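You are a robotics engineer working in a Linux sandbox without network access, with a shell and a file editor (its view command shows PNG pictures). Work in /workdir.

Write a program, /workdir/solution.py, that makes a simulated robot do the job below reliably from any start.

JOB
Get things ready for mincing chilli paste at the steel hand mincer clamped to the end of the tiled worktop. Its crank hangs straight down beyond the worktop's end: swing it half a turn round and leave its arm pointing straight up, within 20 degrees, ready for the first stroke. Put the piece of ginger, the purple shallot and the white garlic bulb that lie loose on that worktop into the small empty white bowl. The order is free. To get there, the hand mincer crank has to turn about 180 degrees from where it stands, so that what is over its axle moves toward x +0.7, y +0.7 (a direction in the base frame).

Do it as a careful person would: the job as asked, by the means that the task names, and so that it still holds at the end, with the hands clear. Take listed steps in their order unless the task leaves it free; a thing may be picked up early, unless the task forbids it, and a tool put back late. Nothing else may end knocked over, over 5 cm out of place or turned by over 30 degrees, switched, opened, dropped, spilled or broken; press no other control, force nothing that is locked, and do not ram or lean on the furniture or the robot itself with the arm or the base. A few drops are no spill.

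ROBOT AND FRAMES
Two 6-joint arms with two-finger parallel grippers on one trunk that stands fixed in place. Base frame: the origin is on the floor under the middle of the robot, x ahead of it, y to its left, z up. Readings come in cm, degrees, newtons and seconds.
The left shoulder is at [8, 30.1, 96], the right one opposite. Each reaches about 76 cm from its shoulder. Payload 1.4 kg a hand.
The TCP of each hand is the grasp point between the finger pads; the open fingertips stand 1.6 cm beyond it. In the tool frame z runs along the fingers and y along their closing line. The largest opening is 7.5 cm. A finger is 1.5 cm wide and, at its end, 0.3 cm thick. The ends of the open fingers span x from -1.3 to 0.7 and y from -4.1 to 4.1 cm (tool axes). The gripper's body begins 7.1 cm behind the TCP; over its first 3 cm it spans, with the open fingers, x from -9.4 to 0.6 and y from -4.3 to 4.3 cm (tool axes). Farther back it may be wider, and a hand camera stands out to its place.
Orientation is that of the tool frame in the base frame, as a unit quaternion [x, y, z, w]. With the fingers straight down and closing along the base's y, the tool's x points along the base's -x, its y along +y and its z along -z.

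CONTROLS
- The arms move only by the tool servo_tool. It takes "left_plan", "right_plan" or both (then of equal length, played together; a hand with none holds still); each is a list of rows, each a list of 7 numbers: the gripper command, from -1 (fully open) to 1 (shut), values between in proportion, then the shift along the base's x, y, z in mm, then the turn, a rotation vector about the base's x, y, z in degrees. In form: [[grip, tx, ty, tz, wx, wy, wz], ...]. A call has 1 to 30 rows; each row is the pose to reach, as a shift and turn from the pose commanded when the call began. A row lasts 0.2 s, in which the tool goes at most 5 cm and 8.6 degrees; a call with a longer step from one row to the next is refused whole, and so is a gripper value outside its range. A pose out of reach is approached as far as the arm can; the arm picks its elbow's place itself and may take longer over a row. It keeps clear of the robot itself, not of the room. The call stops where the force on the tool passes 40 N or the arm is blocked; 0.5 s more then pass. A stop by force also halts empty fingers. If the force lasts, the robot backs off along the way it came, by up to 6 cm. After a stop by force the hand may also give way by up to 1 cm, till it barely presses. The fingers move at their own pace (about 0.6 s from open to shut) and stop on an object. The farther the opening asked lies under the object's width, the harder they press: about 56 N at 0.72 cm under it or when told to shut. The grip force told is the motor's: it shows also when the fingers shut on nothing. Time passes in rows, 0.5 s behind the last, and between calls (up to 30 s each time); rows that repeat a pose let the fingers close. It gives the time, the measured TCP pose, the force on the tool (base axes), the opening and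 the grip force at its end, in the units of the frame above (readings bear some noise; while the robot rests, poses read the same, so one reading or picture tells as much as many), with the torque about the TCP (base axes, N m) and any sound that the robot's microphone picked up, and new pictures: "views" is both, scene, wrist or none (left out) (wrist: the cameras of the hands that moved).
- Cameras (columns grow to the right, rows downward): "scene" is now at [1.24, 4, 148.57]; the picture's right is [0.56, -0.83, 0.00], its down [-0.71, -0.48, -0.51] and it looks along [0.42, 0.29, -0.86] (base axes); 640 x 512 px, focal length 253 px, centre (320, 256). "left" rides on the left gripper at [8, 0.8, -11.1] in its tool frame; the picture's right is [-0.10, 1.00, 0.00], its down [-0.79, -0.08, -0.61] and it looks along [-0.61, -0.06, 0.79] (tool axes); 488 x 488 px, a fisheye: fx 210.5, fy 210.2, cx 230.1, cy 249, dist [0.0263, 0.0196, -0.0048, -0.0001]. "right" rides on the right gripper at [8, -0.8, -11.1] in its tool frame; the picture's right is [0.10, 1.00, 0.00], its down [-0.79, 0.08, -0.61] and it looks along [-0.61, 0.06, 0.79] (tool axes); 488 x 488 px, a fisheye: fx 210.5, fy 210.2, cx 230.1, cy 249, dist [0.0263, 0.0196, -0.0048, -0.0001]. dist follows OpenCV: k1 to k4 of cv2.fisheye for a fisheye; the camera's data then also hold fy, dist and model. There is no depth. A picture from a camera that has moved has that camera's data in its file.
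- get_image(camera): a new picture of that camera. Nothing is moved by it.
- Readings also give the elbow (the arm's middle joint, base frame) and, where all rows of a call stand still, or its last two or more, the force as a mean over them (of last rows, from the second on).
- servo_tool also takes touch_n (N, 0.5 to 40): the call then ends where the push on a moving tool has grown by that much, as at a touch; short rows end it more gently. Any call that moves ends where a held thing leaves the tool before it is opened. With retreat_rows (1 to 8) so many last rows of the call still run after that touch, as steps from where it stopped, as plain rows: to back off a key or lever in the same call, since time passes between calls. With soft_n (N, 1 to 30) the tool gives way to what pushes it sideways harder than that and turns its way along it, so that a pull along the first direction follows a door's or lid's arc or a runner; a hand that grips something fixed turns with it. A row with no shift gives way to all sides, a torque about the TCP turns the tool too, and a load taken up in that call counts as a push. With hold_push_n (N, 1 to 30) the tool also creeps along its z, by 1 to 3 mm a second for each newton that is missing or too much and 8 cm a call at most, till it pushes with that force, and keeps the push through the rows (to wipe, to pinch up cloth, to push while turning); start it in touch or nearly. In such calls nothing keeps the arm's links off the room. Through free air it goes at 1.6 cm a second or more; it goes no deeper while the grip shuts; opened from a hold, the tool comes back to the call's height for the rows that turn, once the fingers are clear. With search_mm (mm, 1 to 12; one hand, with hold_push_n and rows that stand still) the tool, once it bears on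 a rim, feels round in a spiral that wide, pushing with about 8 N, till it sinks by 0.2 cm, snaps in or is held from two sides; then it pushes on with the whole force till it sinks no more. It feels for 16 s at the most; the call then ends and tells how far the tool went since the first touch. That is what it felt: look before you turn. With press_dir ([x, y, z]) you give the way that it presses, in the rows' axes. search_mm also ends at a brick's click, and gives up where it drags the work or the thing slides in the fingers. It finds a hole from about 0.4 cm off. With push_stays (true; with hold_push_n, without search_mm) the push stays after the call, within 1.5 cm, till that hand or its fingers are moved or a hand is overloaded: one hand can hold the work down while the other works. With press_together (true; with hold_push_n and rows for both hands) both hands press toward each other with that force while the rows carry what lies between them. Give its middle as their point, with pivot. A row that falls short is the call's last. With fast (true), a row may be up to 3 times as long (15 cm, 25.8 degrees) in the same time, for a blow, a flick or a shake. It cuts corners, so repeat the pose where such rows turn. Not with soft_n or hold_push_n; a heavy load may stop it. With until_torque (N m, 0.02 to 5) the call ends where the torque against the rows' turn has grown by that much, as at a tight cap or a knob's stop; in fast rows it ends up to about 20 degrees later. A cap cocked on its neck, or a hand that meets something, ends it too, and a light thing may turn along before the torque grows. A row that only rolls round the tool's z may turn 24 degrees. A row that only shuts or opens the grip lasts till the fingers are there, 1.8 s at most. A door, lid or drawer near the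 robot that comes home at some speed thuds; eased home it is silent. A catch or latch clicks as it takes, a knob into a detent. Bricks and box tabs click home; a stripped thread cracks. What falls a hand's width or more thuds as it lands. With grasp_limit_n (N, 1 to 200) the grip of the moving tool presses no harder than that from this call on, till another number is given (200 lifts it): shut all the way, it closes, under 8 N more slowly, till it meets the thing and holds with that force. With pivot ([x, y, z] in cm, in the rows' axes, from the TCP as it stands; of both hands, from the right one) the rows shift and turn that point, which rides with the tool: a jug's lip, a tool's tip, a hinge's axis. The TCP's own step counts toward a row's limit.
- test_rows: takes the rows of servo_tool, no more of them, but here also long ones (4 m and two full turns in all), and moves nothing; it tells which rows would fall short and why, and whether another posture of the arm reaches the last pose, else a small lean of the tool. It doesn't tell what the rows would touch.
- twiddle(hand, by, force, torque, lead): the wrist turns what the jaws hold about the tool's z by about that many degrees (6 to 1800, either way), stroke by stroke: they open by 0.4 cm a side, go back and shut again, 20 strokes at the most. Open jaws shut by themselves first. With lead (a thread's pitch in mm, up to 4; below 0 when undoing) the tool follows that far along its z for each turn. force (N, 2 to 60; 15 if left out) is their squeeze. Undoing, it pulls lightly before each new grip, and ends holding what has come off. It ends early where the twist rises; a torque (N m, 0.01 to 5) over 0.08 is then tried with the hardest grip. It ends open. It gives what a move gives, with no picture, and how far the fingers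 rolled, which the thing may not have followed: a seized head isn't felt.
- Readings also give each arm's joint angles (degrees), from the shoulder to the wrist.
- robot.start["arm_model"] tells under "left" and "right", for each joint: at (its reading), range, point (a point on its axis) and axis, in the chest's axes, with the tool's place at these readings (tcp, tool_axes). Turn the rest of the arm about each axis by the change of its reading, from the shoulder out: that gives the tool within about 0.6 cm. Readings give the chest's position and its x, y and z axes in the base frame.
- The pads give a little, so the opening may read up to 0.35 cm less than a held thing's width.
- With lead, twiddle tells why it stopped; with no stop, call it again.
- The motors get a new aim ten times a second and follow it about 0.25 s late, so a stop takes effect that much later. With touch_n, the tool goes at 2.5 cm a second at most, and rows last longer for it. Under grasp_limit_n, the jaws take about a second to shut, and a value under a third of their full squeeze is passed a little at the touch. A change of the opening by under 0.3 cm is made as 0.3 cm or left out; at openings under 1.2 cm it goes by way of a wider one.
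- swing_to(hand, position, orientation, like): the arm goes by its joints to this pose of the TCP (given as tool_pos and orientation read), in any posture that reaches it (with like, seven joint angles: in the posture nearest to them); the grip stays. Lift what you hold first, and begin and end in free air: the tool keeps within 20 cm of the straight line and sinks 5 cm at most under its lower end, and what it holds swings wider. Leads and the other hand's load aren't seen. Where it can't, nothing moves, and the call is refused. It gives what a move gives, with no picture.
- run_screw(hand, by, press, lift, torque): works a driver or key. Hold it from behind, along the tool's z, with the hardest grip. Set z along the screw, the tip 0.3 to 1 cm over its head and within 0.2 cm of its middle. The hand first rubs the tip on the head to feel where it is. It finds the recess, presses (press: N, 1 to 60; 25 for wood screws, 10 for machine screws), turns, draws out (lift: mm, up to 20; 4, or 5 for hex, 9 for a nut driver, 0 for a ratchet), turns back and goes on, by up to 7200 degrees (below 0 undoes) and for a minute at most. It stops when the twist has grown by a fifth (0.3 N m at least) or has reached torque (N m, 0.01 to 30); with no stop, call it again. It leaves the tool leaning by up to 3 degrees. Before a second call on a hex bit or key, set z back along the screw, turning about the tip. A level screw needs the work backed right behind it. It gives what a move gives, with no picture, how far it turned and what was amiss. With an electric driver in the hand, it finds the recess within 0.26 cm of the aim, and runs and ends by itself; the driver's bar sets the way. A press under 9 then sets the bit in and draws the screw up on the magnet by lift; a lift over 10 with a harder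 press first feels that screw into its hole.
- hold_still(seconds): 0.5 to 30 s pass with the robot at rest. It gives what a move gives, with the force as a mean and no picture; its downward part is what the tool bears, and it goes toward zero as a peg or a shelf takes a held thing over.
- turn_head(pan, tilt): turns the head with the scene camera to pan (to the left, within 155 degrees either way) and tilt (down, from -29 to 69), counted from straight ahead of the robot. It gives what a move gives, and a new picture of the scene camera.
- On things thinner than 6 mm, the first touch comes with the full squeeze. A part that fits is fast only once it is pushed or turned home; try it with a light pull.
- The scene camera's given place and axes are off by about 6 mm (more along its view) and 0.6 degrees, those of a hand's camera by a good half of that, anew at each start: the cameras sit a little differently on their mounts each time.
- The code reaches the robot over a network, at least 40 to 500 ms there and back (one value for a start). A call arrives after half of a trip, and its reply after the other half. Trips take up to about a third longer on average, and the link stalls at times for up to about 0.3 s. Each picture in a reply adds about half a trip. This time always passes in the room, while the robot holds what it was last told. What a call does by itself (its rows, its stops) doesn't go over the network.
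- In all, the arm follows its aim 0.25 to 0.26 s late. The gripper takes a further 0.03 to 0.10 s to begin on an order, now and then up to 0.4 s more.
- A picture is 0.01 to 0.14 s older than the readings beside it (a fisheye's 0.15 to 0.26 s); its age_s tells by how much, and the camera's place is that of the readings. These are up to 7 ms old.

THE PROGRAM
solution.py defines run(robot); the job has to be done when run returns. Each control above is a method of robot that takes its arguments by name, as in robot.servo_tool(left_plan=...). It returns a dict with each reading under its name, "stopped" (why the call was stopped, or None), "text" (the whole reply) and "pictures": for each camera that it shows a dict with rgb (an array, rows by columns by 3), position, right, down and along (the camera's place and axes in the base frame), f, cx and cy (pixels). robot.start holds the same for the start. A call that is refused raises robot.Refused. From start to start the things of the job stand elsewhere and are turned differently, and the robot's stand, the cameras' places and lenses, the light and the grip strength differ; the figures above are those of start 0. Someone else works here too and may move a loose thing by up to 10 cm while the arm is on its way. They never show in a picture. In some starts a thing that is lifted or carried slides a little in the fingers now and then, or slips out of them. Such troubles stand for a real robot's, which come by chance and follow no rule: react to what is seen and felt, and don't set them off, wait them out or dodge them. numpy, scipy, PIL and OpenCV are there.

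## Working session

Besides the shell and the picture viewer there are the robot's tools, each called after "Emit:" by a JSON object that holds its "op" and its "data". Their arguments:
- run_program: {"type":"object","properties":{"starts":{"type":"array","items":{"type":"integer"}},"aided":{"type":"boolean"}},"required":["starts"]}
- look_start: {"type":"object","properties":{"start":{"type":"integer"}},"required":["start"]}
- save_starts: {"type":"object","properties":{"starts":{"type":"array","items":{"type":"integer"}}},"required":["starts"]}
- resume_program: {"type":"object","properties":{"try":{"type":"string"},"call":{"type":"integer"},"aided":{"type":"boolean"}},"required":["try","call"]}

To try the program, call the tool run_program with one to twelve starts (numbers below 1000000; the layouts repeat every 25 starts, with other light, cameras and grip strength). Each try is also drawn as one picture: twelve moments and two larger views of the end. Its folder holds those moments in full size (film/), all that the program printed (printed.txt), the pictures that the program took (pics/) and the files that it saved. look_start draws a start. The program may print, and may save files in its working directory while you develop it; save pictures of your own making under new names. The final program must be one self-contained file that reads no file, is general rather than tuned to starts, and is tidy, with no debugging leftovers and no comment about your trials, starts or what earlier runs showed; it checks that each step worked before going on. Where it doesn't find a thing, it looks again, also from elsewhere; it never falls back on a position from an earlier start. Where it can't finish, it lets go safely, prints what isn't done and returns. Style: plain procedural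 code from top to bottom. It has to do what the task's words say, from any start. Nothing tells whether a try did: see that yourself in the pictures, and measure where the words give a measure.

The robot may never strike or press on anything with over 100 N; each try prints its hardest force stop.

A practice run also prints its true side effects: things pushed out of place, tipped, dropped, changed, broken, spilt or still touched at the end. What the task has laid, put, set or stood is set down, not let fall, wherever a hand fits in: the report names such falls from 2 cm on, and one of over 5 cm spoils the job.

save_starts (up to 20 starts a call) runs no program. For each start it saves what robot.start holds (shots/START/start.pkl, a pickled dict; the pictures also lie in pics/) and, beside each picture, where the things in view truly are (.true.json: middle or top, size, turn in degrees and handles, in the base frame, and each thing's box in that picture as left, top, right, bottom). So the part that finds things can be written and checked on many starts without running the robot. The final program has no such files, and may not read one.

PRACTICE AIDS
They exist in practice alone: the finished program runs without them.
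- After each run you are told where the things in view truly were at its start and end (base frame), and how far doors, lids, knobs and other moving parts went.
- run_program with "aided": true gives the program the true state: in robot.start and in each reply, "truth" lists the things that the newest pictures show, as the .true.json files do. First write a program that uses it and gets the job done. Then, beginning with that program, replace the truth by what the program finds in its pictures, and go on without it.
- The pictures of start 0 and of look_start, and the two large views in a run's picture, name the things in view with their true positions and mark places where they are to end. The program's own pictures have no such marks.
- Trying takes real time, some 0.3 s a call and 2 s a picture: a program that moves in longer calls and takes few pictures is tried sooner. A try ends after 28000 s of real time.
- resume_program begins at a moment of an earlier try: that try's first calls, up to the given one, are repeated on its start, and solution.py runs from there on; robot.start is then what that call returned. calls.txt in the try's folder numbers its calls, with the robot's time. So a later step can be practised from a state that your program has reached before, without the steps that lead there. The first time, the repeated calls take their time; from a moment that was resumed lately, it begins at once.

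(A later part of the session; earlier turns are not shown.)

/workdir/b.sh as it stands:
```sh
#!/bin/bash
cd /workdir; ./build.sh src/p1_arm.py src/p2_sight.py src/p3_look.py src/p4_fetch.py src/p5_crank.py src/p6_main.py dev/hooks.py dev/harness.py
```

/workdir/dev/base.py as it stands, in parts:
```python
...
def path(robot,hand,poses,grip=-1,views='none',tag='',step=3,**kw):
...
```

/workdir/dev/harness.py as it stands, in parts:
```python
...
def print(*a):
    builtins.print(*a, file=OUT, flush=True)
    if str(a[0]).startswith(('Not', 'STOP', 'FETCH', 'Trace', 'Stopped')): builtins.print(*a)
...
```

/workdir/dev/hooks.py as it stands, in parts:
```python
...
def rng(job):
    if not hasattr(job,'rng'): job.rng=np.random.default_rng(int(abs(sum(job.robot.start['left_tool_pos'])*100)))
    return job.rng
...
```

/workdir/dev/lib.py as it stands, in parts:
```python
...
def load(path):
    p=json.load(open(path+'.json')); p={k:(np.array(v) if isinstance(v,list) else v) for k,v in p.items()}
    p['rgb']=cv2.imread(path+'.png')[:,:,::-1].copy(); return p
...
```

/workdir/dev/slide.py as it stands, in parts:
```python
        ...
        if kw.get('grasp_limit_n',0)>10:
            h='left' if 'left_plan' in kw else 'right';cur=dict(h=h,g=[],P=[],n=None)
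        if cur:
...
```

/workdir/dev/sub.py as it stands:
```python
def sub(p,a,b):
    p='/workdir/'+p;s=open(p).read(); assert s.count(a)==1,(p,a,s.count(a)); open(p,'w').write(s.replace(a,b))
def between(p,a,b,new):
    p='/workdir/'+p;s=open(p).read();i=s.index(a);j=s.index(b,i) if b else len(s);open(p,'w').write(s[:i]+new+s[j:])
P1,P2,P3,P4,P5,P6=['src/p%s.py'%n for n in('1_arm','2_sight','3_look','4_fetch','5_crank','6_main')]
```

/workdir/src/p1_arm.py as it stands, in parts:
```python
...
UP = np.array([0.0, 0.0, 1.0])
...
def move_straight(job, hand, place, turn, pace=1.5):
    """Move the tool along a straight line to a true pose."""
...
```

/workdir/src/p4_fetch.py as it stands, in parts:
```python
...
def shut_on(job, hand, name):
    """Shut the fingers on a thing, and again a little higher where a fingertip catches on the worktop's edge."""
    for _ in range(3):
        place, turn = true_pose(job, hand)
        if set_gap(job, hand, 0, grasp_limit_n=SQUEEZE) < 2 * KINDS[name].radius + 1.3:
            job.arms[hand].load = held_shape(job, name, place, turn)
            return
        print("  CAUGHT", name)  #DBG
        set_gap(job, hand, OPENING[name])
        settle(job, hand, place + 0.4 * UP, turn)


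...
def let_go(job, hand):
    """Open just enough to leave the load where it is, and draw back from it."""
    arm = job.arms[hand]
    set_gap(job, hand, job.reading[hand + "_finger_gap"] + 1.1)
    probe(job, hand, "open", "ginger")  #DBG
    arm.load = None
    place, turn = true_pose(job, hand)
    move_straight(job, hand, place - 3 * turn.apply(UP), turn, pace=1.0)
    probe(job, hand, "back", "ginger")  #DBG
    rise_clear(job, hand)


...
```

Emit:
{"op": "run_program", "data": {"starts": [3310,411,22], "aided": true}}

```text
start 3310: the program ran to its end; ended at 254 s after 171 calls; force stops 0; side effects: none; picture: runs/026_start3310/film.png
truly, at the start (base frame, cm): hand mincer crank middle [65.5, 53.3, 79.6], turned to 0.0 degrees (shut 0.0, open 360.0); ginger middle [58.2, 13.5, 75.2], turned 138.0 degrees; sauce bowl middle [67.0, -1.2, 76.7], turned 110.0 degrees; shallot middle [49.3, 12.4, 75.4], turned 89.0 degrees; garlic middle [43.2, 6.7, 75.8], turned -143.0 degrees; chilli middle [60.3, 28.5, 74.5], turned 165.0 degrees; chilli middle [60.7, 33.8, 74.4], turned 6.0 degrees; chilli middle [65.6, 38.0, 74.5], turned -109.0 degrees
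truly, at the end (base frame, cm): hand mincer crank middle [65.4, 53.3, 97.3], turned to 179.7 degrees (shut 0.0, open 360.0); ginger middle [67.7, -3.6, 76.7], turned -139.0 degrees; sauce bowl middle [66.5, -2.1, 76.7], turned 107.0 degrees; shallot middle [63.9, -3.1, 76.7], turned 122.0 degrees; garlic middle [67.1, 0.5, 77.3], turned 33.0 degrees; chilli middle [60.7, 33.8, 74.4], turned 6.0 degrees; chilli middle [60.3, 28.5, 74.5], turned 165.0 degrees; chilli middle [65.6, 38.0, 74.5], turned -109.0 degrees
truly, parts that move: hand mincer crank turns from 0 (shut) to 360 (open) degrees: 0 at the start, 0 to 179.7 on the way, 179.7 at the end

start 411: the program ran to its end; ended at 228 s after 166 calls; force stops 0; side effects: none; picture: runs/026_start411/film.png
truly, at the start (base frame, cm): hand mincer crank middle [65.5, 53.3, 79.6], turned to 0.0 degrees (shut 0.0, open 360.0); ginger middle [54.1, 21.1, 75.2], turned -153.0 degrees; sauce bowl middle [65.0, 2.6, 76.7], turned -155.0 degrees; shallot middle [47.9, 13.7, 75.4], turned -14.0 degrees; garlic middle [46.2, 5.9, 75.8], turned 85.0 degrees; chilli middle [60.7, 33.8, 74.4], turned 6.0 degrees; chilli middle [60.3, 28.5, 74.5], turned 165.0 degrees; chilli middle [65.6, 38.0, 74.5], turned -109.0 degrees
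truly, at the end (base frame, cm): hand mincer crank middle [65.4, 53.3, 97.3], turned to 179.5 degrees (shut 0.0, open 360.0); ginger middle [65.4, 2.6, 76.7], turned 116.0 degrees; sauce bowl middle [64.2, 2.4, 76.7], turned -154.0 degrees; shallot middle [62.0, 5.0, 77.8], turned -176.0 degrees; garlic middle [61.9, 1.2, 77.4], turned 41.0 degrees; chilli middle [60.7, 33.8, 74.4], turned 6.0 degrees; chilli middle [60.3, 28.5, 74.5], turned 165.0 degrees; chilli middle [65.6, 38.0, 74.5], turned -109.0 degrees
truly, parts that move: hand mincer crank turns from 0 (shut) to 360 (open) degrees: 0 at the start, 0 to 179.5 on the way, 179.5 at the end

start 22: the program ran to its end; ended at 256 s after 177 calls; force stops 0; side effects: none; picture: runs/026_start22/film.png
truly, at the start (base frame, cm): hand mincer crank middle [61.9, 49.8, 79.6], turned to 0.0 degrees (shut 0.0, open 360.0); ginger middle [50.8, 14.6, 75.2], turned 73.0 degrees; sauce bowl middle [63.1, -1.0, 76.7], turned -22.0 degrees; shallot middle [50.6, -4.5, 75.4], turned -7.0 degrees; garlic middle [42.8, 6.3, 75.8], turned 177.0 degrees; chilli middle [56.8, 24.9, 74.5], turned 165.0 degrees; chilli middle [57.1, 30.3, 74.4], turned 6.0 degrees; chilli middle [62.0, 34.5, 74.5], turned -109.0 degrees; chilli middle [66.7, 23.7, 75.2], turned -150.0 degrees
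truly, at the end (base frame, cm): hand mincer crank middle [61.8, 49.7, 97.3], turned to 178.8 degrees (shut 0.0, open 360.0); ginger middle [63.7, -2.5, 76.7], turned -146.0 degrees; sauce bowl middle [62.5, -1.0, 76.7], turned -24.0 degrees; shallot middle [60.0, -1.6, 76.6], turned -19.0 degrees; garlic middle [62.0, 1.6, 77.3], turned -95.0 degrees; chilli middle [57.1, 30.3, 74.4], turned 6.0 degrees; chilli middle [56.8, 24.9, 74.5], turned 165.0 degrees; chilli middle [62.0, 34.5, 74.5], turned -109.0 degrees
truly, parts that move: hand mincer crank turns from 0 (shut) to 360 (open) degrees: 0 at the start, 0 to 178.8 on the way, 178.8 at the end
```

```bash
cd /workdir; for s in 3310 411 22; do echo == $s; grep -E "^ +(release|first|down|open|back|after) " runs/026_start$s/dbg.txt | sed -E 's/from bowl \[[^]]*\]//; s/ +/ /g' | awk '{ if ($1=="first"||$1=="release") print; else {sub(/ z \[.*/,""); print} }'; done
```

```text
== 3310
 release 7.2 fall 2.5 [0.61 0.35 0.45]
 first ginger B [67. -1.2 76.7] 110.0 tcp [-0.31 0.61 1.64] z [ 0.66 -0.35 -0.66] y [-0.39 0.59 -0.7 ]
 down ginger B [67. -1.2 76.7] 110.0 tcp [-0.14 0.62 1.39]
 open ginger B [67. -1.2 76.7] 110.0 tcp [-0.17 0.63 1.24]
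 back ginger B [66.9 -1.2 76.7] 110.0 tcp [-2.35 1.68 2.09]
 after ginger B [66.9 -1.2 76.7] 110.0 tcp [-0.59 3.29 7.91]
 release 4.9 fall 2.2 [ 0. 2.4 -0.02]
 first garlic B [66.9 -1.2 76.7] 110.0 tcp [-0.46 2.24 0.92] z [ 0.68 0.32 -0.66] y [0.18 0.8 0.58]
 down garlic B [66.9 -1.2 76.7] 110.0 tcp [-0.45 2.29 0.46]
 open ginger B [67. -1.2 76.7] 110.0 tcp [-0.41 2.42 0.31]
 back ginger B [66.9 -1.3 76.7] 109.0 tcp [-2.5 1.42 1.31]
 after garlic B [66.9 -1.3 76.7] 109.0 tcp [-0.17 0.21 9.88]
 release 3.1 fall 2.4 [-1.8 0. -1.08]
 first shallot B [66.9 -1.3 76.7] 109.0 tcp [-2.29 -0.37 0.49] z [ 0.69 0.32 -0.65] y [-0.31 0.94 0.13]
 down shallot B [67.1 -1.2 76.7] 110.0 tcp [-2.74 -0.27 -0.72]
 open ginger B [67.2 -1.5 76.7] 110.0 tcp [-2.73 -0.14 -0.64]
 back ginger B [66.5 -2.1 76.7] 107.0 tcp [-4.85 -1.2 0.4 ]
 after shallot B [66.5 -2.1 76.7] 107.0 tcp [-1.81 0.32 9.18]
== 411
 release 4.7 fall 2.0 [ 0.7 0. -0.43]
 first ginger B [65. 2.6 76.7] -155.0 tcp [0.01 0.51 0.81] z [ 0.61 -0.28 -0.74] y [0.79 0.35 0.51]
 down ginger B [65. 2.6 76.7] -155.0 tcp [0.02 0.59 0.2 ]
 open ginger B [65. 2.6 76.7] -155.0 tcp [-0.03 0.67 0.01]
 back ginger B [64.9 2.5 76.7] -156.0 tcp [-1.93 1.58 1.3 ]
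 after ginger B [64.9 2.5 76.7] -156.0 tcp [-1.01 -1.24 9.09]
 release 5.3 fall 2.1 [-2.08 -1.2 0.09]
 first garlic B [64.9 2.5 76.7] -156.0 tcp [-2.67 -0.87 0.97] z [ 0.61 -0.28 -0.74] y [ 0.03 0.94 -0.34]
 down garlic B [64.9 2.5 76.7] -156.0 tcp [-2.68 -1.01 0.47]
 open ginger B [64.9 2.5 76.7] -156.0 tcp [-2.65 -1.04 0.49]
 back ginger B [64.9 2.7 76.7] -154.0 tcp [-4.33 -0.1 2. ]
 after garlic B [64.9 2.7 76.7] -154.0 tcp [-2.07 -0.04 8.91]
 release 4.8 fall 1.2 [-1.2 2.08 -0.41]
 first shallot B [64.9 2.7 76.7] -154.0 tcp [-1.65 2.36 0.97] z [ 0.62 -0.28 -0.74] y [0.52 0.85 0.12]
 down shallot B [64.9 2.7 76.7] -154.0 tcp [-1.58 2.28 0.13]
 open ginger B [64.6 2.4 76.7] -149.0 tcp [-1.63 2.36 0.01]
 back ginger B [64.2 2.4 76.7] -154.0 tcp [-3.36 3.16 1.43]
 after shallot B [64.2 2.4 76.7] -154.0 tcp [-1.06 2.37 8.5 ]
== 22
 release 4.1 fall 2.5 [ 0.35 -0.61 -0.5 ]
 first ginger B [63.1 -1. 76.7] -22.0 tcp [0.4 0.08 0.66] z [ 0.31 -0.48 -0.82] y [ 0.58 -0.59 0.56]
 down ginger B [63.1 -1. 76.7] -22.0 tcp [0.32 0.07 0.1 ]
 open ginger B [63.1 -1. 76.7] -22.0 tcp [0.31 0.03 0.09]
 back ginger B [63.1 -1.1 76.7] -23.0 tcp [-0.77 1.47 1.68]
 after ginger B [63.1 -1.1 76.7] -23.0 tcp [-2.86 -0.26 6.76]
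 release 4.3 fall 0.7 [-0.6 1.04 -0.82]
 first garlic B [63.1 -1.1 76.7] -23.0 tcp [-1.16 1.37 0.37] z [ 0.59 -0.32 -0.74] y [0.58 0.81 0.12]
 down garlic B [63.1 -1.1 76.7] -22.0 tcp [-1.05 1.4 -0.15]
 open ginger B [63.1 -1.1 76.7] -22.0 tcp [-0.96 1.34 -0.07]
 back ginger B [62.6 -1. 76.7] -25.0 tcp [-3.22 2.52 1.02]
 after garlic B [62.6 -1. 76.7] -25.0 tcp [-0.49 1.48 9.25]
 release 3.1 fall 1.5 [-1.56 -0.9 -0.52]
 first shallot B [62.6 -1. 76.7] -25.0 tcp [-2.31 -1.02 0.74] z [ 0.6 0.32 -0.74] y [-0.57 0.81 -0.12]
 down shallot B [62.6 -1. 76.7] -25.0 tcp [-2. -1.28 0.08]
 open ginger B [62.6 -1. 76.7] -25.0 tcp [-2.04 -1.26 0.06]
 back ginger B [62.5 -1. 76.7] -24.0 tcp [-4.02 -2.24 1.32]
 after shallot B [62.5 -1. 76.7] -24.0 tcp [-2.24 -1.27 8.77]
```

```bash
cd /workdir; python3 - <<'E'
import sys;sys.path.insert(0,'dev')
from sub import *
sub(P4,'''    move_straight(job, hand, place - 3 * turn.apply(UP), turn, pace=1.0)
''','''    # The joints' friction lets the hand follow sideways before it follows upward, so it is eased up first.
    for back in (0, 3):
        move_straight(job, hand, place + 1.3 * UP - back * turn.apply(UP), turn, pace=1.0)
''')
import pickle,numpy as np
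T={100:[(40.6,16.4),(46.1,-2.3),(41.3,3.8)],101:[(49.4,15.3),(45.2,3.7),(52.4,7.7)],102:[(47,16.1),(46.2,1.1),(40.3,9.9)],103:[(42.4,12.6),(45,3.2),(37.1,5.7)],104:[(47.2,14.8),(42.3,3.3),(50.8,9.3)],105:[(45,20.6),(54,-3.8),(38.5,4.9)],106:[(49,12.7),(45.7,2.8),(53.9,6.5)],107:[(51.8,17.5),(49.8,5.7),(47.2,-2.4)]}
for s,t in T.items():
    L=pickle.load(open('runs/024_start%d/log.pkl'%s,'rb'))
    P=[e['r'][('left' if 'left_plan' in e['kw'] else 'right')+'_tool_pos'][:2] for e in L if e['kw'].get('grasp_limit_n',0)>10]
    print(s,np.linalg.norm(np.array(P)-t,axis=1).round(1))
E
./b.sh
```

```text
100 [0.5 1.1 0.4]
101 [0.5 1.5 0.7]
102 [1.2 0.4 1. ]
103 [0.2 0.4 0.6]
104 [0.2 0.4 1. ]
105 [0.1 0.3 0.5]
106 [1.  0.6 1.2]
107 [0.2 0.6 0.4]
1397 solution.py
```

Emit:
{"op": "run_program", "data": {"starts": [3310,411,22,613], "aided": true}}

```text
start 3310: the program ran to its end; ended at 277 s after 185 calls; force stops 0; side effects: none; picture: runs/027_start3310/film.png
truly, at the start (base frame, cm): hand mincer crank middle [65.5, 53.3, 79.6], turned to 0.0 degrees (shut 0.0, open 360.0); ginger middle [58.2, 13.5, 75.2], turned 138.0 degrees; sauce bowl middle [67.0, -1.2, 76.7], turned 110.0 degrees; shallot middle [49.3, 12.4, 75.4], turned 89.0 degrees; garlic middle [43.2, 6.7, 75.8], turned -143.0 degrees; chilli middle [60.3, 28.5, 74.5], turned 165.0 degrees; chilli middle [60.7, 33.8, 74.4], turned 6.0 degrees; chilli middle [65.6, 38.0, 74.5], turned -109.0 degrees
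truly, at the end (base frame, cm): hand mincer crank middle [65.4, 53.2, 97.3], turned to 178.9 degrees (shut 0.0, open 360.0); ginger middle [67.7, -2.4, 76.7], turned -141.0 degrees; sauce bowl middle [67.0, -1.2, 76.7], turned 110.0 degrees; shallot middle [63.8, -1.7, 76.8], turned 101.0 degrees; garlic middle [66.4, 1.4, 77.3], turned 77.0 degrees; chilli middle [60.7, 33.8, 74.4], turned 6.0 degrees; chilli middle [60.3, 28.5, 74.5], turned 165.0 degrees; chilli middle [65.6, 38.0, 74.5], turned -109.0 degrees
truly, parts that move: hand mincer crank turns from 0 (shut) to 360 (open) degrees: 0 at the start, 0 to 178.9 on the way, 178.9 at the end

start 411: the program ran to its end; ended at 238 s after 172 calls; force stops 0; side effects: none; picture: runs/027_start411/film.png
truly, at the start (base frame, cm): hand mincer crank middle [65.5, 53.3, 79.6], turned to 0.0 degrees (shut 0.0, open 360.0); ginger middle [54.1, 21.1, 75.2], turned -153.0 degrees; sauce bowl middle [65.0, 2.6, 76.7], turned -155.0 degrees; shallot middle [47.9, 13.7, 75.4], turned -14.0 degrees; garlic middle [46.2, 5.9, 75.8], turned 85.0 degrees; chilli middle [60.7, 33.8, 74.4], turned 6.0 degrees; chilli middle [60.3, 28.5, 74.5], turned 165.0 degrees; chilli middle [65.6, 38.0, 74.5], turned -109.0 degrees
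truly, at the end (base frame, cm): hand mincer crank middle [65.4, 53.2, 97.3], turned to 179.1 degrees (shut 0.0, open 360.0); ginger middle [66.6, 2.5, 76.9], turned 85.0 degrees; sauce bowl middle [64.8, 2.4, 76.7], turned -156.0 degrees; shallot middle [63.9, 5.1, 76.8], turned 154.0 degrees; garlic middle [63.0, 0.6, 77.4], turned 60.0 degrees; chilli middle [60.7, 33.8, 74.4], turned 6.0 degrees; chilli middle [60.3, 28.5, 74.5], turned 165.0 degrees; chilli middle [65.6, 38.0, 74.5], turned -109.0 degrees
truly, parts that move: hand mincer crank turns from 0 (shut) to 360 (open) degrees: 0 at the start, 0 to 179.1 on the way, 179.1 at the end

start 22: the program ran to its end; ended at 256 s after 173 calls; force stops 0; side effects: none; picture: runs/027_start22/film.png
truly, at the start (base frame, cm): hand mincer crank middle [61.9, 49.8, 79.6], turned to 0.0 degrees (shut 0.0, open 360.0); ginger middle [50.8, 14.6, 75.2], turned 73.0 degrees; sauce bowl middle [63.1, -1.0, 76.7], turned -22.0 degrees; shallot middle [50.6, -4.5, 75.4], turned -7.0 degrees; garlic middle [42.8, 6.3, 75.8], turned 177.0 degrees; chilli middle [56.8, 24.9, 74.5], turned 165.0 degrees; chilli middle [57.1, 30.3, 74.4], turned 6.0 degrees; chilli middle [62.0, 34.5, 74.5], turned -109.0 degrees; chilli middle [66.7, 23.7, 75.2], turned -150.0 degrees
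truly, at the end (base frame, cm): hand mincer crank middle [62.1, 50.0, 97.3], turned to 181.9 degrees (shut 0.0, open 360.0); ginger middle [64.2, -1.6, 76.7], turned -130.0 degrees; sauce bowl middle [63.1, -1.0, 76.7], turned -23.0 degrees; shallot middle [60.4, -1.7, 76.8], turned -53.0 degrees; garlic middle [61.8, 1.3, 77.3], turned -109.0 degrees; chilli middle [57.1, 30.3, 74.4], turned 6.0 degrees; chilli middle [56.8, 24.9, 74.5], turned 165.0 degrees; chilli middle [62.0, 34.5, 74.5], turned -109.0 degrees
truly, parts that move: hand mincer crank turns from 0 (shut) to 360 (open) degrees: 0 at the start, 0 to 181.9 on the way, 181.9 at the end

start 613: the program ran to its end; ended at 232 s after 171 calls; force stops 0; side effects: none; picture: runs/027_start613/film.png
truly, at the start (base frame, cm): hand mincer crank middle [61.9, 49.8, 79.6], turned to 0.0 degrees (shut 0.0, open 360.0); ginger middle [51.8, 16.3, 75.2], turned -166.0 degrees; sauce bowl middle [63.1, -4.7, 76.7], turned 173.0 degrees; shallot middle [46.1, 8.4, 75.4], turned 34.0 degrees; garlic middle [48.1, -1.3, 75.8], turned 46.0 degrees; chilli middle [56.8, 24.9, 74.5], turned 165.0 degrees; chilli middle [57.1, 30.3, 74.4], turned 6.0 degrees; chilli middle [62.0, 34.5, 74.5], turned -109.0 degrees; chilli middle [66.7, 23.7, 75.2], turned -150.0 degrees; chilli middle [69.1, 22.8, 75.3], turned 40.0 degrees; plastic dish middle [69.3, 21.2, 75.0], turned -135.0 degrees; chilli middle [69.9, 20.2, 75.3], turned -131.0 degrees
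truly, at the end (base frame, cm): hand mincer crank middle [61.9, 49.7, 97.3], turned to 179.4 degrees (shut 0.0, open 360.0); ginger middle [64.7, -7.5, 76.9], turned -147.0 degrees; sauce bowl middle [63.4, -5.6, 76.7], turned 177.0 degrees; shallot middle [62.1, -5.6, 76.9], turned 1.0 degrees; garlic middle [64.7, -3.5, 77.2], turned 95.0 degrees; chilli middle [57.1, 30.3, 74.4], turned 6.0 degrees; chilli middle [56.8, 24.9, 74.5], turned 165.0 degrees; chilli middle [62.0, 34.5, 74.5], turned -109.0 degrees
truly, parts that move: hand mincer crank turns from 0 (shut) to 360 (open) degrees: 0 at the start, 0 to 179.4 on the way, 179.4 at the end
```

```bash
cd /workdir; cat > dev/slide2.py <<'E'
import glob,pickle,numpy as np,sys,cv2
tiles=[]
for d in sorted(sum([glob.glob('/workdir/runs/%s_*'%a) for a in sys.argv[1:]],[])):
    L=pickle.load(open(d+'/log.pkl','rb'));cur=None;row=[]
    for i,e in enumerate(L):
        kw=e['kw']
        if kw.get('grasp_limit_n',0)>10: cur=dict(h='left' if 'left_plan' in kw else 'right',P=[])
        if cur:
            h=cur['h']
            if h+'_plan' in kw and kw[h+'_plan'][0][0]<0.99:
                if len(cur['P'])>1 and len(row)<3: row.append(np.hstack([cur['P'][0],cur['P'][-1],np.zeros((64,3,3),np.uint8)]))
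                cur=None;continue
            if e['call']=='get_image' and kw['camera']==h:
                p=e['r']['pictures'][h];x,y=int(p['cx']),int(p['cy']);cur['P'].append(cv2.resize(p['rgb'][y-62:y+42,x-52:x+52],(64,64),interpolation=cv2.INTER_AREA))
    if len(row)==3:
        t=np.hstack(row);cv2.putText(t,d.split('start')[1],(1,10),0,0.35,(255,0,0));tiles.append(t)
while len(tiles)%3: tiles.append(tiles[0]*0)
cv2.imwrite('/tmp/a.png',np.vstack([np.hstack(tiles[i:i+3]) for i in range(0,len(tiles),3)])[...,::-1])
E
python3 dev/slide2.py 017 018 020 021 022 027
```

```text
(no output)
```

View /tmp/a.png

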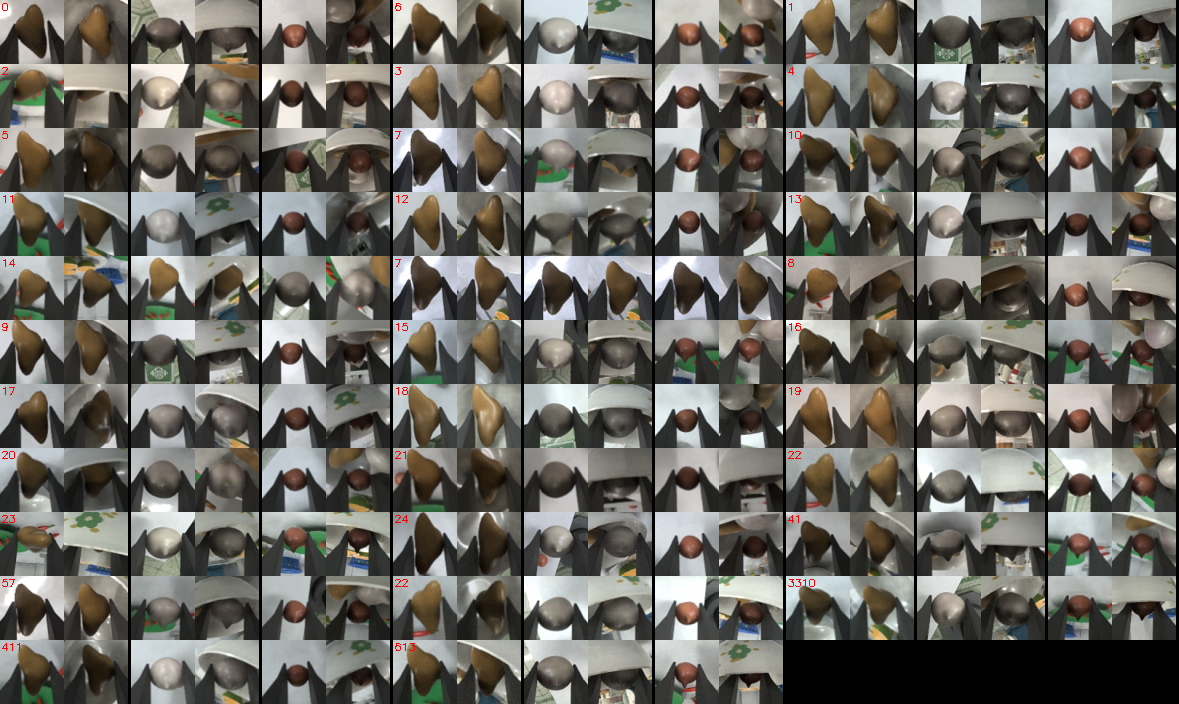

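```bash
cd /workdir; ls; cat final.sh; cat b.sh; grep -n "FAKE_ON\|PROBE" dev/hooks.py | head
```

```text
__pycache__
b.sh
build.sh
dev
final.sh
pics
runs
shots
solution.py
src
start0
#!/bin/bash
cd /workdir; python3 - <<'P'
import re
s=''.join(open('src/%s.py'%n).read() for n in('p1_arm','p2_sight','p3_look','p4_fetch','p5_crank','p6_main'))
s=''.join(l for l in s.splitlines(True) if not l.rstrip().endswith('#DBG'))
s=re.sub(r'\n{4,}','\n\n\n',s).rstrip()+'\n'
open('solution.py','w').write(s)
P
python3 -m py_compile solution.py && wc -l solution.py; grep -n -E "DBG|probe|fake_|TR\[|view\.(score|info)|open\(|job\.cost" solution.py
#!/bin/bash
cd /workdir; ./build.sh src/p1_arm.py src/p2_sight.py src/p3_look.py src/p4_fetch.py src/p5_crank.py src/p6_main.py dev/hooks.py dev/harness.py
3:SW=[];TRACE=0;PROBE=1
5:    if not PROBE: return True
14:FAKE_ON=''
29:    if 'm' in FAKE_ON and ('m',name) not in DONE:
35:    if 's' in FAKE_ON and r.random()<0.6:
39:    elif 'm' in FAKE_ON: ghost(job,'bowl')
41:    return goal+rng(job).choice([-16,14]) if 'g' in FAKE_ON else goal
```

```bash
cd /workdir; cat dev/hooks.py; cat src/p4_fetch.py
```

```text
TN={'bowl':'sauce bowl','plate':'plastic dish'}
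SW=[];TRACE=0;PROBE=1
def probe(job,hand,tag,name=None):
    if not PROBE: return True
    job.robot.get_image(camera=hand);load=job.arms[hand].load;name=name or load.name
    if name not in TR or 'sauce bowl' not in TR: return True
    p,R=true_pose(job,hand);T=np.array(TR[name]['centre']);B=np.array(TR['sauce bowl']['centre'])
    shift=np.r_[(job.things['bowl'].place-B)[:2],0]
    if tag=='lifted': print('  lifted',name,'gap',job.reading[hand+'_finger_gap'],'in tool',R.inv().apply(T+shift-p),'believed',load.middle,'shift',shift)
    else: print('  ',tag,name,'from bowl',np.r_[(T-B)[:2],T[2]-WORKTOP],'B',B,TR['sauce bowl']['yaw'],'tcp',p-job.things['bowl'].place,'z',R.apply(UP),'y',R.apply([0,1,0]))
    return True

FAKE_ON=''
DONE=set()
def rng(job):
    if not hasattr(job,'rng'): job.rng=np.random.default_rng(int(abs(sum(job.robot.start['left_tool_pos'])*100)))
    return job.rng
def ghost(job,name):
    r=rng(job);t=job.things[name]
    for _ in range(200):
        a=r.uniform(0,6.28);p=t.place+r.uniform(3,10)*np.array([np.cos(a),np.sin(a),0])
        ok=all(np.linalg.norm((p-o.place)[:2])>KINDS[n].radius+KINDS[name].radius+2 for n,o in job.things.items() if n!=name)
        if ok and 36<p[0]<(64 if name=='bowl' else 58) and -10<p[1]<22: break
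    print('STOP-FAKE move',name,(p-t.place).round(1))
    job.marks.append(SimpleNamespace(first=p,place=p));t.mark=len(job.marks)-1;t.place=p
    if t.axis is not None: t.axis=Rotation.from_rotvec(r.uniform(-1,1)*UP).apply(t.axis)
def fake_move(job,name):
    if 'm' in FAKE_ON and ('m',name) not in DONE:
        DONE.add(('m',name));ghost(job,name)
def fake_slip(job,hand):
    name=job.arms[hand].load.name;r=rng(job)
    if ('s',name) in DONE: return
    DONE.add(('s',name))
    if 's' in FAKE_ON and r.random()<0.6:
        p,R=true_pose(job,hand);f=r.uniform(0,1);q=p+f*(job.things['bowl'].place-p)*[1,1,0]
        travel(job,hand,q,R);print('STOP-FAKE slip',name,round(f,2),'from bowl',np.linalg.norm((q-job.things['bowl'].place)[:2]).round(1))
        set_gap(job,hand,job.reading[hand+'_finger_gap']+0.8);set_gap(job,hand,0)
    elif 'm' in FAKE_ON: ghost(job,'bowl')
def fake_goal(job,goal):
    return goal+rng(job).choice([-16,14]) if 'g' in FAKE_ON else goal


# ---------------------------------------------------------------- into the bowl

OPENING = {"ginger": 6.8, "garlic": FULL_GAP, "shallot": 6.2}
TIP_CLEARANCE = {"ginger": 0.45, "garlic": 0.8, "shallot": 0.5}  # fingertips over the worktop in a grasp
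SQUEEZE = 20  # N
WORST_COST = 60  # a plan that costs more is out of reach or touches something
# Points between the hand's camera and the TCP, which must stay free for it to see what is taken.
SIGHT_LINE = np.array([[6.0, 0.0, -7.5], [4.0, 0.0, -4.5], [2.5, 0.0, -2.5]])
# The bowl's inside: heights over the worktop at these distances from its axis.
BOWL_INSIDE = [0.0, 2.0, 3.0, 4.0, 4.8, 5.3, 5.6], [0.8, 0.9, 1.3, 2.2, 3.5, 4.7, 5.6]


def clearance(job, points, but):
    """For each set of points, the least distance to all that stands on the worktop but one thing."""
    level = points[..., 2] - WORKTOP
    room = np.full(level.shape, 10.0)
    if job.clutter is not None:
        corner, distances = job.clutter
        column, row = np.moveaxis(np.clip((points[..., :2] - corner) / 0.5, 0, len(distances) - 1).astype(int), -1, 0)
        room = np.maximum(distances[row, column], level - 3)
    for name, thing in job.things.items():
        if name != but:
            kind = KINDS[name]
            away = (points - thing.place)[..., :2]
            if kind.length:
                away -= np.clip(away @ thing.axis[:2], -kind.length / 2, kind.length / 2)[..., None] * thing.axis[:2]
            room = np.minimum(room, np.maximum(np.linalg.norm(away, axis=-1) - kind.radius, level - kind.height))
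    return room.min(-1)


def raised(points, places, turns):
    """These poses, straight up at the height where all of the points pass over the bowl."""
    return places + np.maximum(SAFE_LEVEL - carried(points, places, turns)[..., 2].min(1), 0)[:, None] * UP


def posture_cost(job, hand, places, turns, points):
    """What speaks against coming straight down to each pose: joints near their limits, the camera near the worktop."""
    margin = np.minimum(joint_margin(motor_joints(job, hand, places, turns)),
                        joint_margin(motor_joints(job, hand, raised(points, places, turns), turns)))
    camera = carried(hand_parts(0)[3], places, turns)[..., 2].min(1) - WORKTOP
    return (np.maximum(10 - margin, 0) / 8) ** 2 + np.maximum(4 - camera, 0) ** 2 + 100 * (margin < 0)


def grasp_places(job, name, turns):
    """The TCP's places for taking a thing as deep as the worktop allows, and where along the fingers it then lies."""
    axes = turns.as_matrix()
    across = -0.35 + 0.6 * np.maximum(-axes[:, 2, 0], 0)
    places = job.things[name].place - across[:, None] * axes[:, :, 0]
    tips = box_points([-0.6, 0.65], np.array([-1, 1]) * (OPENING[name] / 2 + 0.2), 1.6)
    depth = np.maximum(WORKTOP + TIP_CLEARANCE[name] - carried(tips, places, turns)[..., 2].min(1), 0) / -axes[:, 2, 2]
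    return places - depth[:, None] * axes[:, :, 2], depth


def plan_grasp(job, hand, name, rather=None):
    """The best way for a hand to take a thing, staying with an orientation that it would rather keep."""
    axis = job.things[name].axis
    along = 0 if axis is None else np.degrees(np.arctan2(axis[1], axis[0]))
    headings = np.arange(0, 360, 12) if axis is None else np.add.outer([0, 180], np.arange(-24, 25, 6)).ravel()
    heading, lean, side = box_points(along + headings, [-24, -16, -8, 0, 8, 16, 24, 31, 38], np.arange(-15, 16, 5)).T
    turns = hand_turn(heading, lean, 0, side)
    if rather is not None:
        turns = Rotation.concatenate([turns, rather])
    axes = turns.as_matrix()
    places, depth = grasp_places(job, name, turns)
    points = np.vstack([*hand_parts(OPENING[name]), SIGHT_LINE])
    room = clearance(job, carried(points, places, turns), name)
    cost = posture_cost(job, hand, places, turns, points) + 1.5 * np.maximum(2 - room, 0) ** 2
    cost += 30 * (room < 0.2) + 100 * (room < -0.3)
    cost += (axes[:, 2, 0] / 0.5) ** 2 + (axes[:, 2, 1] / 0.2) ** 2 + (np.maximum(depth - 0.7, 0) / 0.35) ** 2
    if axis is not None:
        cost += (axes[:, :, 1] @ axis / 0.2) ** 2
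    if rather is not None:
        cost += (turns * rather.inv()).magnitude() * 2
    for failed in job.arms[hand].failed[name]:
        cost += 2 * ((turns * failed.inv()).magnitude() < 0.5)
    best = cost.argmin()
    return SimpleNamespace(cost=cost[best], place=places[best], turn=turns[best], room=room[best], depth=depth[best],
                           above=raised(points, places, turns)[best])


def held_shape(job, name, place, turn):
    """A thing's middle, its axis and points on it in the frame of a tool that has shut on it."""
    thing = job.things[name]
    middle = turn.inv().apply(thing.place - place) * [1, 0, 1]
    axis = None if thing.axis is None else unit(turn.inv().apply(thing.axis) * [1, 0.5, 1])
    return SimpleNamespace(name=name, middle=middle, axis=axis, points=thing_points(name, middle, axis))


def bowl_floor(job, points, margin):
    """The height of the bowl and of what lies in it under these points, or within a margin of them."""
    bowl = job.things["bowl"].place * [1, 1, 0]
    out = np.linalg.norm((points - bowl)[..., :2], axis=-1)
    floor = WORKTOP + np.interp(out + margin, *BOWL_INSIDE) * (out < 7.5 + margin)
    for content in job.in_bowl.values():
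        for middle, radius in content.balls:
            cap = radius ** 2 - np.sum((points - bowl - middle)[..., :2] ** 2, -1)
            floor = np.where(cap > 0, np.maximum(floor, middle[2] + np.sqrt(np.abs(cap))), floor)
    return floor


def plan_release(job, hand, load, gap, rather=None):
    """The pose in which a hand sets its load down lowest in the bowl and can open and draw back there."""
    bowl = job.things["bowl"].place
    toward = bowl - ARM_BASE[hand]
    heading, lean, roll = box_points(np.degrees(np.arctan2(toward[1], toward[0])) + np.array([-30, 0, 30]),
                                     np.arange(0, 64, 7), np.arange(-130, 131, 20)).T
    turns = hand_turn(heading, lean, roll + heading - heading.mean())
    if rather is not None:
        turns = Rotation.concatenate([turns, rather])
    fingers = np.vstack(hand_parts(gap + 1.0))
    places = bowl - 2.5 * UP - turns.apply(load.middle)
    cost = posture_cost(job, hand, places, turns, np.vstack([fingers, load.points]))
    cost += (1 + turns.as_matrix()[:, 2, 2]) + (turns.as_matrix()[:, 2, 1] / 0.6) ** 2
    if load.axis is not None:
        cost += (turns.apply(load.axis)[:, 2] / 0.3) ** 2
    if rather is not None:
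        cost += 2 * np.sqrt((turns * rather.inv()).magnitude())
    fit = np.argsort(cost)[:60]
    rings = [0.7] if load.axis is not None else [1.2, 1.8, 2.4, 3.0]
    spots = [[0, 0, 0]] + [[far * np.cos(at), far * np.sin(at), 0] for far in rings for at in np.arange(12) * np.pi / 6]
    each = np.repeat(fit, len(spots))
    places, turns, cost = places[each] + np.tile(spots, (len(fit), 1)), turns[each], cost[each]
    hand_points = carried(np.vstack([fingers, fingers - 3 * UP]), places, turns)
    load_points = carried(load.points, places, turns)
    rest = (bowl_floor(job, load_points, 0) - load_points[..., 2]).max(1) - 0.2
    rise = np.maximum((bowl_floor(job, hand_points, 0.6) - hand_points[..., 2]).max(1), rest) + 0.2
    places = places + rise[:, None] * UP
    above = raised(np.vstack([fingers, load.points]), places, turns)
    room = clearance(job, hand_points + rise[:, None, None] * UP, "bowl")
    margin = np.minimum(*[joint_margin(motor_joints(job, hand, at, turns)) for at in (places, above)])
    cost += rise + 1.7 * rest + 2 * np.maximum(rise - rest - 1.6, 0) ** 2 + np.maximum(1.5 - room, 0) ** 2
    cost += 30 * (room < 0.2) + np.maximum(3 - margin, 0) + 100 * (margin < 0)
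    best = cost.argmin()
    return SimpleNamespace(cost=cost[best], place=places[best], turn=turns[best], above=above[best],
                           fall=(rise - rest)[best])


def choose_hand(job, name):
    """The hand that can best take a thing and set it into the bowl."""
    costs = {}
    for hand in job.arms:
        grasp = plan_grasp(job, hand, name)
        release = plan_release(job, hand, held_shape(job, name, grasp.place, grasp.turn), 2 * KINDS[name].radius)
        costs[hand] = grasp.cost + release.cost + 2 * len(job.arms[hand].failed[name])
        print("  plan", name, hand, "%.1f %.1f room %.1f depth %.2f fall %.1f" % (grasp.cost, release.cost, grasp.room, grasp.depth, release.fall), joints_for(hand, grasp.place, grasp.turn).round(), joints_for(hand, release.place, release.turn).round())  #DBG
    return min(costs, key=costs.get)


def rise_clear(job, hand):
    """Take the hand, with what it holds, straight up over everything."""
    place, turn = true_pose(job, hand)
    above = raised(tool_points(job.arms[hand]), place[None], Rotation.concatenate([turn]))[0]
    return move_straight(job, hand, above + 0.5 * UP, turn)


def close_in(job, hand, name):
    """Bring the open fingers round a thing, looking on the way. Tells whether they got there."""
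    job.arms[hand].gap = OPENING[name]
    grasp = plan_grasp(job, hand, name)
    for _ in range(4):
        if grasp.cost > WORST_COST or not travel(job, hand, grasp.above, grasp.turn) or name not in look(job, hand)[1]:
            return False
        before, grasp = grasp, plan_grasp(job, hand, name, grasp.turn)
        if np.linalg.norm(grasp.place - before.place) < 2 and (grasp.turn * before.turn.inv()).magnitude() < 0.3:
            break
    if grasp.cost > WORST_COST:
        return False
    place, turn, turns = grasp.place, grasp.turn, Rotation.concatenate([grasp.turn])
    if not travel(job, hand, grasp.above, turn):
        return False
    for height in (KINDS[name].height, 0):
        if not move_straight(job, hand, place + height * UP, turn) or not (height or settle(job, hand, place, turn)):
            return False
        if name not in look(job, hand)[1]:
            return height == 0 and not is_gone(job.views[-1], name, job.things[name].place)
        before, place = place, grasp_places(job, name, turns)[0][0]
        print("  near", name, height, "shift", place - before, "off", true_pose(job, hand)[0] - place, "landmark", job.marks[job.things[name].mark].place - job.things[name].place)  #DBG
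        room = clearance(job, carried(tool_points(job.arms[hand]), place[None], turns), name)[0]
        if np.linalg.norm(place - before) > 2 or room < min(grasp.room - 0.5, 0.2):
            return False
    return settle(job, hand, place, turn, within=0.3)


def shut_on(job, hand, name):
    """Shut the fingers on a thing, and again a little higher where a fingertip catches on the worktop's edge."""
    for _ in range(3):
        place, turn = true_pose(job, hand)
        if set_gap(job, hand, 0, grasp_limit_n=SQUEEZE) < 2 * KINDS[name].radius + 1.3:
            job.arms[hand].load = held_shape(job, name, place, turn)
            return
        print("  CAUGHT", name)  #DBG
        set_gap(job, hand, OPENING[name])
        settle(job, hand, place + 0.4 * UP, turn)


def holds(job, hand):
    """Whether a load is between the fingers."""
    load = job.arms[hand].load
    if load is None or "left the tool" in job.reading["text"]:
        return False
    return job.reading[hand + "_finger_gap"] > KINDS[load.name].radius and job.reading[hand + "_grasp_force"] > 3


def see_bowl(job, hand, release):
    """Make sure of the bowl's place before going down into it, looking from ever farther off."""
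    back = release.turn.apply([-3.0, 0, -3.0])
    for view_from in (release.above + back, release.above + 2 * back + 3 * UP, release.above + 10 * UP - [8, 0, 0]):
        if not travel(job, hand, view_from, release.turn) or not holds(job, hand):
            return False
        if "bowl" in look(job, hand)[1]:
            return True
    return False


def let_go(job, hand):
    """Open just enough to leave the load where it is, and draw back from it."""
    arm = job.arms[hand]
    set_gap(job, hand, job.reading[hand + "_finger_gap"] + 1.1)
    probe(job, hand, "open", "ginger")  #DBG
    arm.load = None
    place, turn = true_pose(job, hand)
    # The joints' friction lets the hand follow sideways before it follows upward, so it is eased up first.
    for back in (0, 3):
        move_straight(job, hand, place + 1.3 * UP - back * turn.apply(UP), turn, pace=1.0)
    probe(job, hand, "back", "ginger")  #DBG
    rise_clear(job, hand)


def note_in_bowl(job, name, middle, axis, seen):
    """Keep where a thing lies in the bowl, as balls placed from the bowl's axis, and whether it was seen there."""
    kind = KINDS[name]
    middle = middle - job.things["bowl"].place * [1, 1, 0]
    balls = [(middle, 0.85 * kind.radius)]
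    if axis is not None:
        balls += [(middle + at * kind.length * axis, size * kind.radius)
                  for at, size in ((-0.55, 0.55), (-0.28, 0.72), (0.28, 0.72), (0.55, 0.55))]
    job.in_bowl[name] = SimpleNamespace(balls=balls, seen=seen)
    job.things.pop(name, None)


def check_bowl(job, hand, release):
    """Look from over the bowl at where its contents have come to lie."""
    job.arms[hand].gap = FULL_GAP
    travel(job, hand, release.above + release.turn.apply([-3.0, 0, -3.0]), release.turn)
    view = look(job, hand)[0]
    for name in list(job.in_bowl):
        sight = spot_in_bowl(job, view, name)
        print("    bowl", name, view.score, view.info, None if sight is None else (sight.place - job.things["bowl"].place))  #DBG
        if sight is not None:
            note_in_bowl(job, name, sight.place, sight.axis, seen=True)


def set_into_bowl(job, hand):
    """Carry the load over the bowl, lower it in and let go. Tells whether it was let go there."""
    load, gap = job.arms[hand].load, job.reading[hand + "_finger_gap"]
    release = plan_release(job, hand, load, gap)
    for _ in range(4):
        if release.cost > WORST_COST or not see_bowl(job, hand, release):
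            return False
        before, release = release, plan_release(job, hand, load, gap, release.turn)
        if np.linalg.norm(release.place - before.place) < 4 and (release.turn * before.turn.inv()).magnitude() < 0.4:
            break
    print("  release %.1f fall %.1f" % (release.cost, release.fall), release.place + release.turn.apply(load.middle) - job.things["bowl"].place)  #DBG
    if release.cost > WORST_COST or not travel(job, hand, release.above, release.turn):
        return False
    if move_straight(job, hand, release.place, release.turn, pace=1.0):
        probe(job, hand, "first")  #DBG
        settle(job, hand, release.place, release.turn, within=0.35, most=1.0)
    if not holds(job, hand) or np.linalg.norm(true_pose(job, hand)[0] - release.place) > 1.8:
        return False
    probe(job, hand, "down")  #DBG
    let_go(job, hand)
    middle = release.place + release.turn.apply(load.middle) - release.fall * UP
    note_in_bowl(job, load.name, middle, None if load.axis is None else release.turn.apply(load.axis), seen=False)
    check_bowl(job, hand, release)
    probe(job, hand, "after", load.name)  #DBG
    return True


def carry_back(job, hand, place, turn):
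    """Lower the load again to where it was taken from."""
    rise_clear(job, hand)
    travel(job, hand, raised(tool_points(job.arms[hand]), place[None], Rotation.concatenate([turn]))[0], turn)
    move_straight(job, hand, place, turn, pace=1.0)


def fetch(job, name):
    """Take a thing from the worktop and set it into the bowl. Tells whether every step went well."""
    hand = choose_hand(job, name)
    park(job, OTHER[hand])
    fake_move(job, name)  #DBG
    arrived = close_in(job, hand, name)
    place, turn = true_pose(job, hand)
    if arrived:
        shut_on(job, hand, name)
    if holds(job, hand):
        del job.things[name]
        rise_clear(job, hand)
        probe(job, hand, "lifted")  #DBG
        fake_slip(job, hand)  #DBG
        if holds(job, hand) and set_into_bowl(job, hand):
            return True
    job.arms[hand].failed[name].append(turn)
    if holds(job, hand):
        carry_back(job, hand, place, turn)
    let_go(job, hand)
    return False
```

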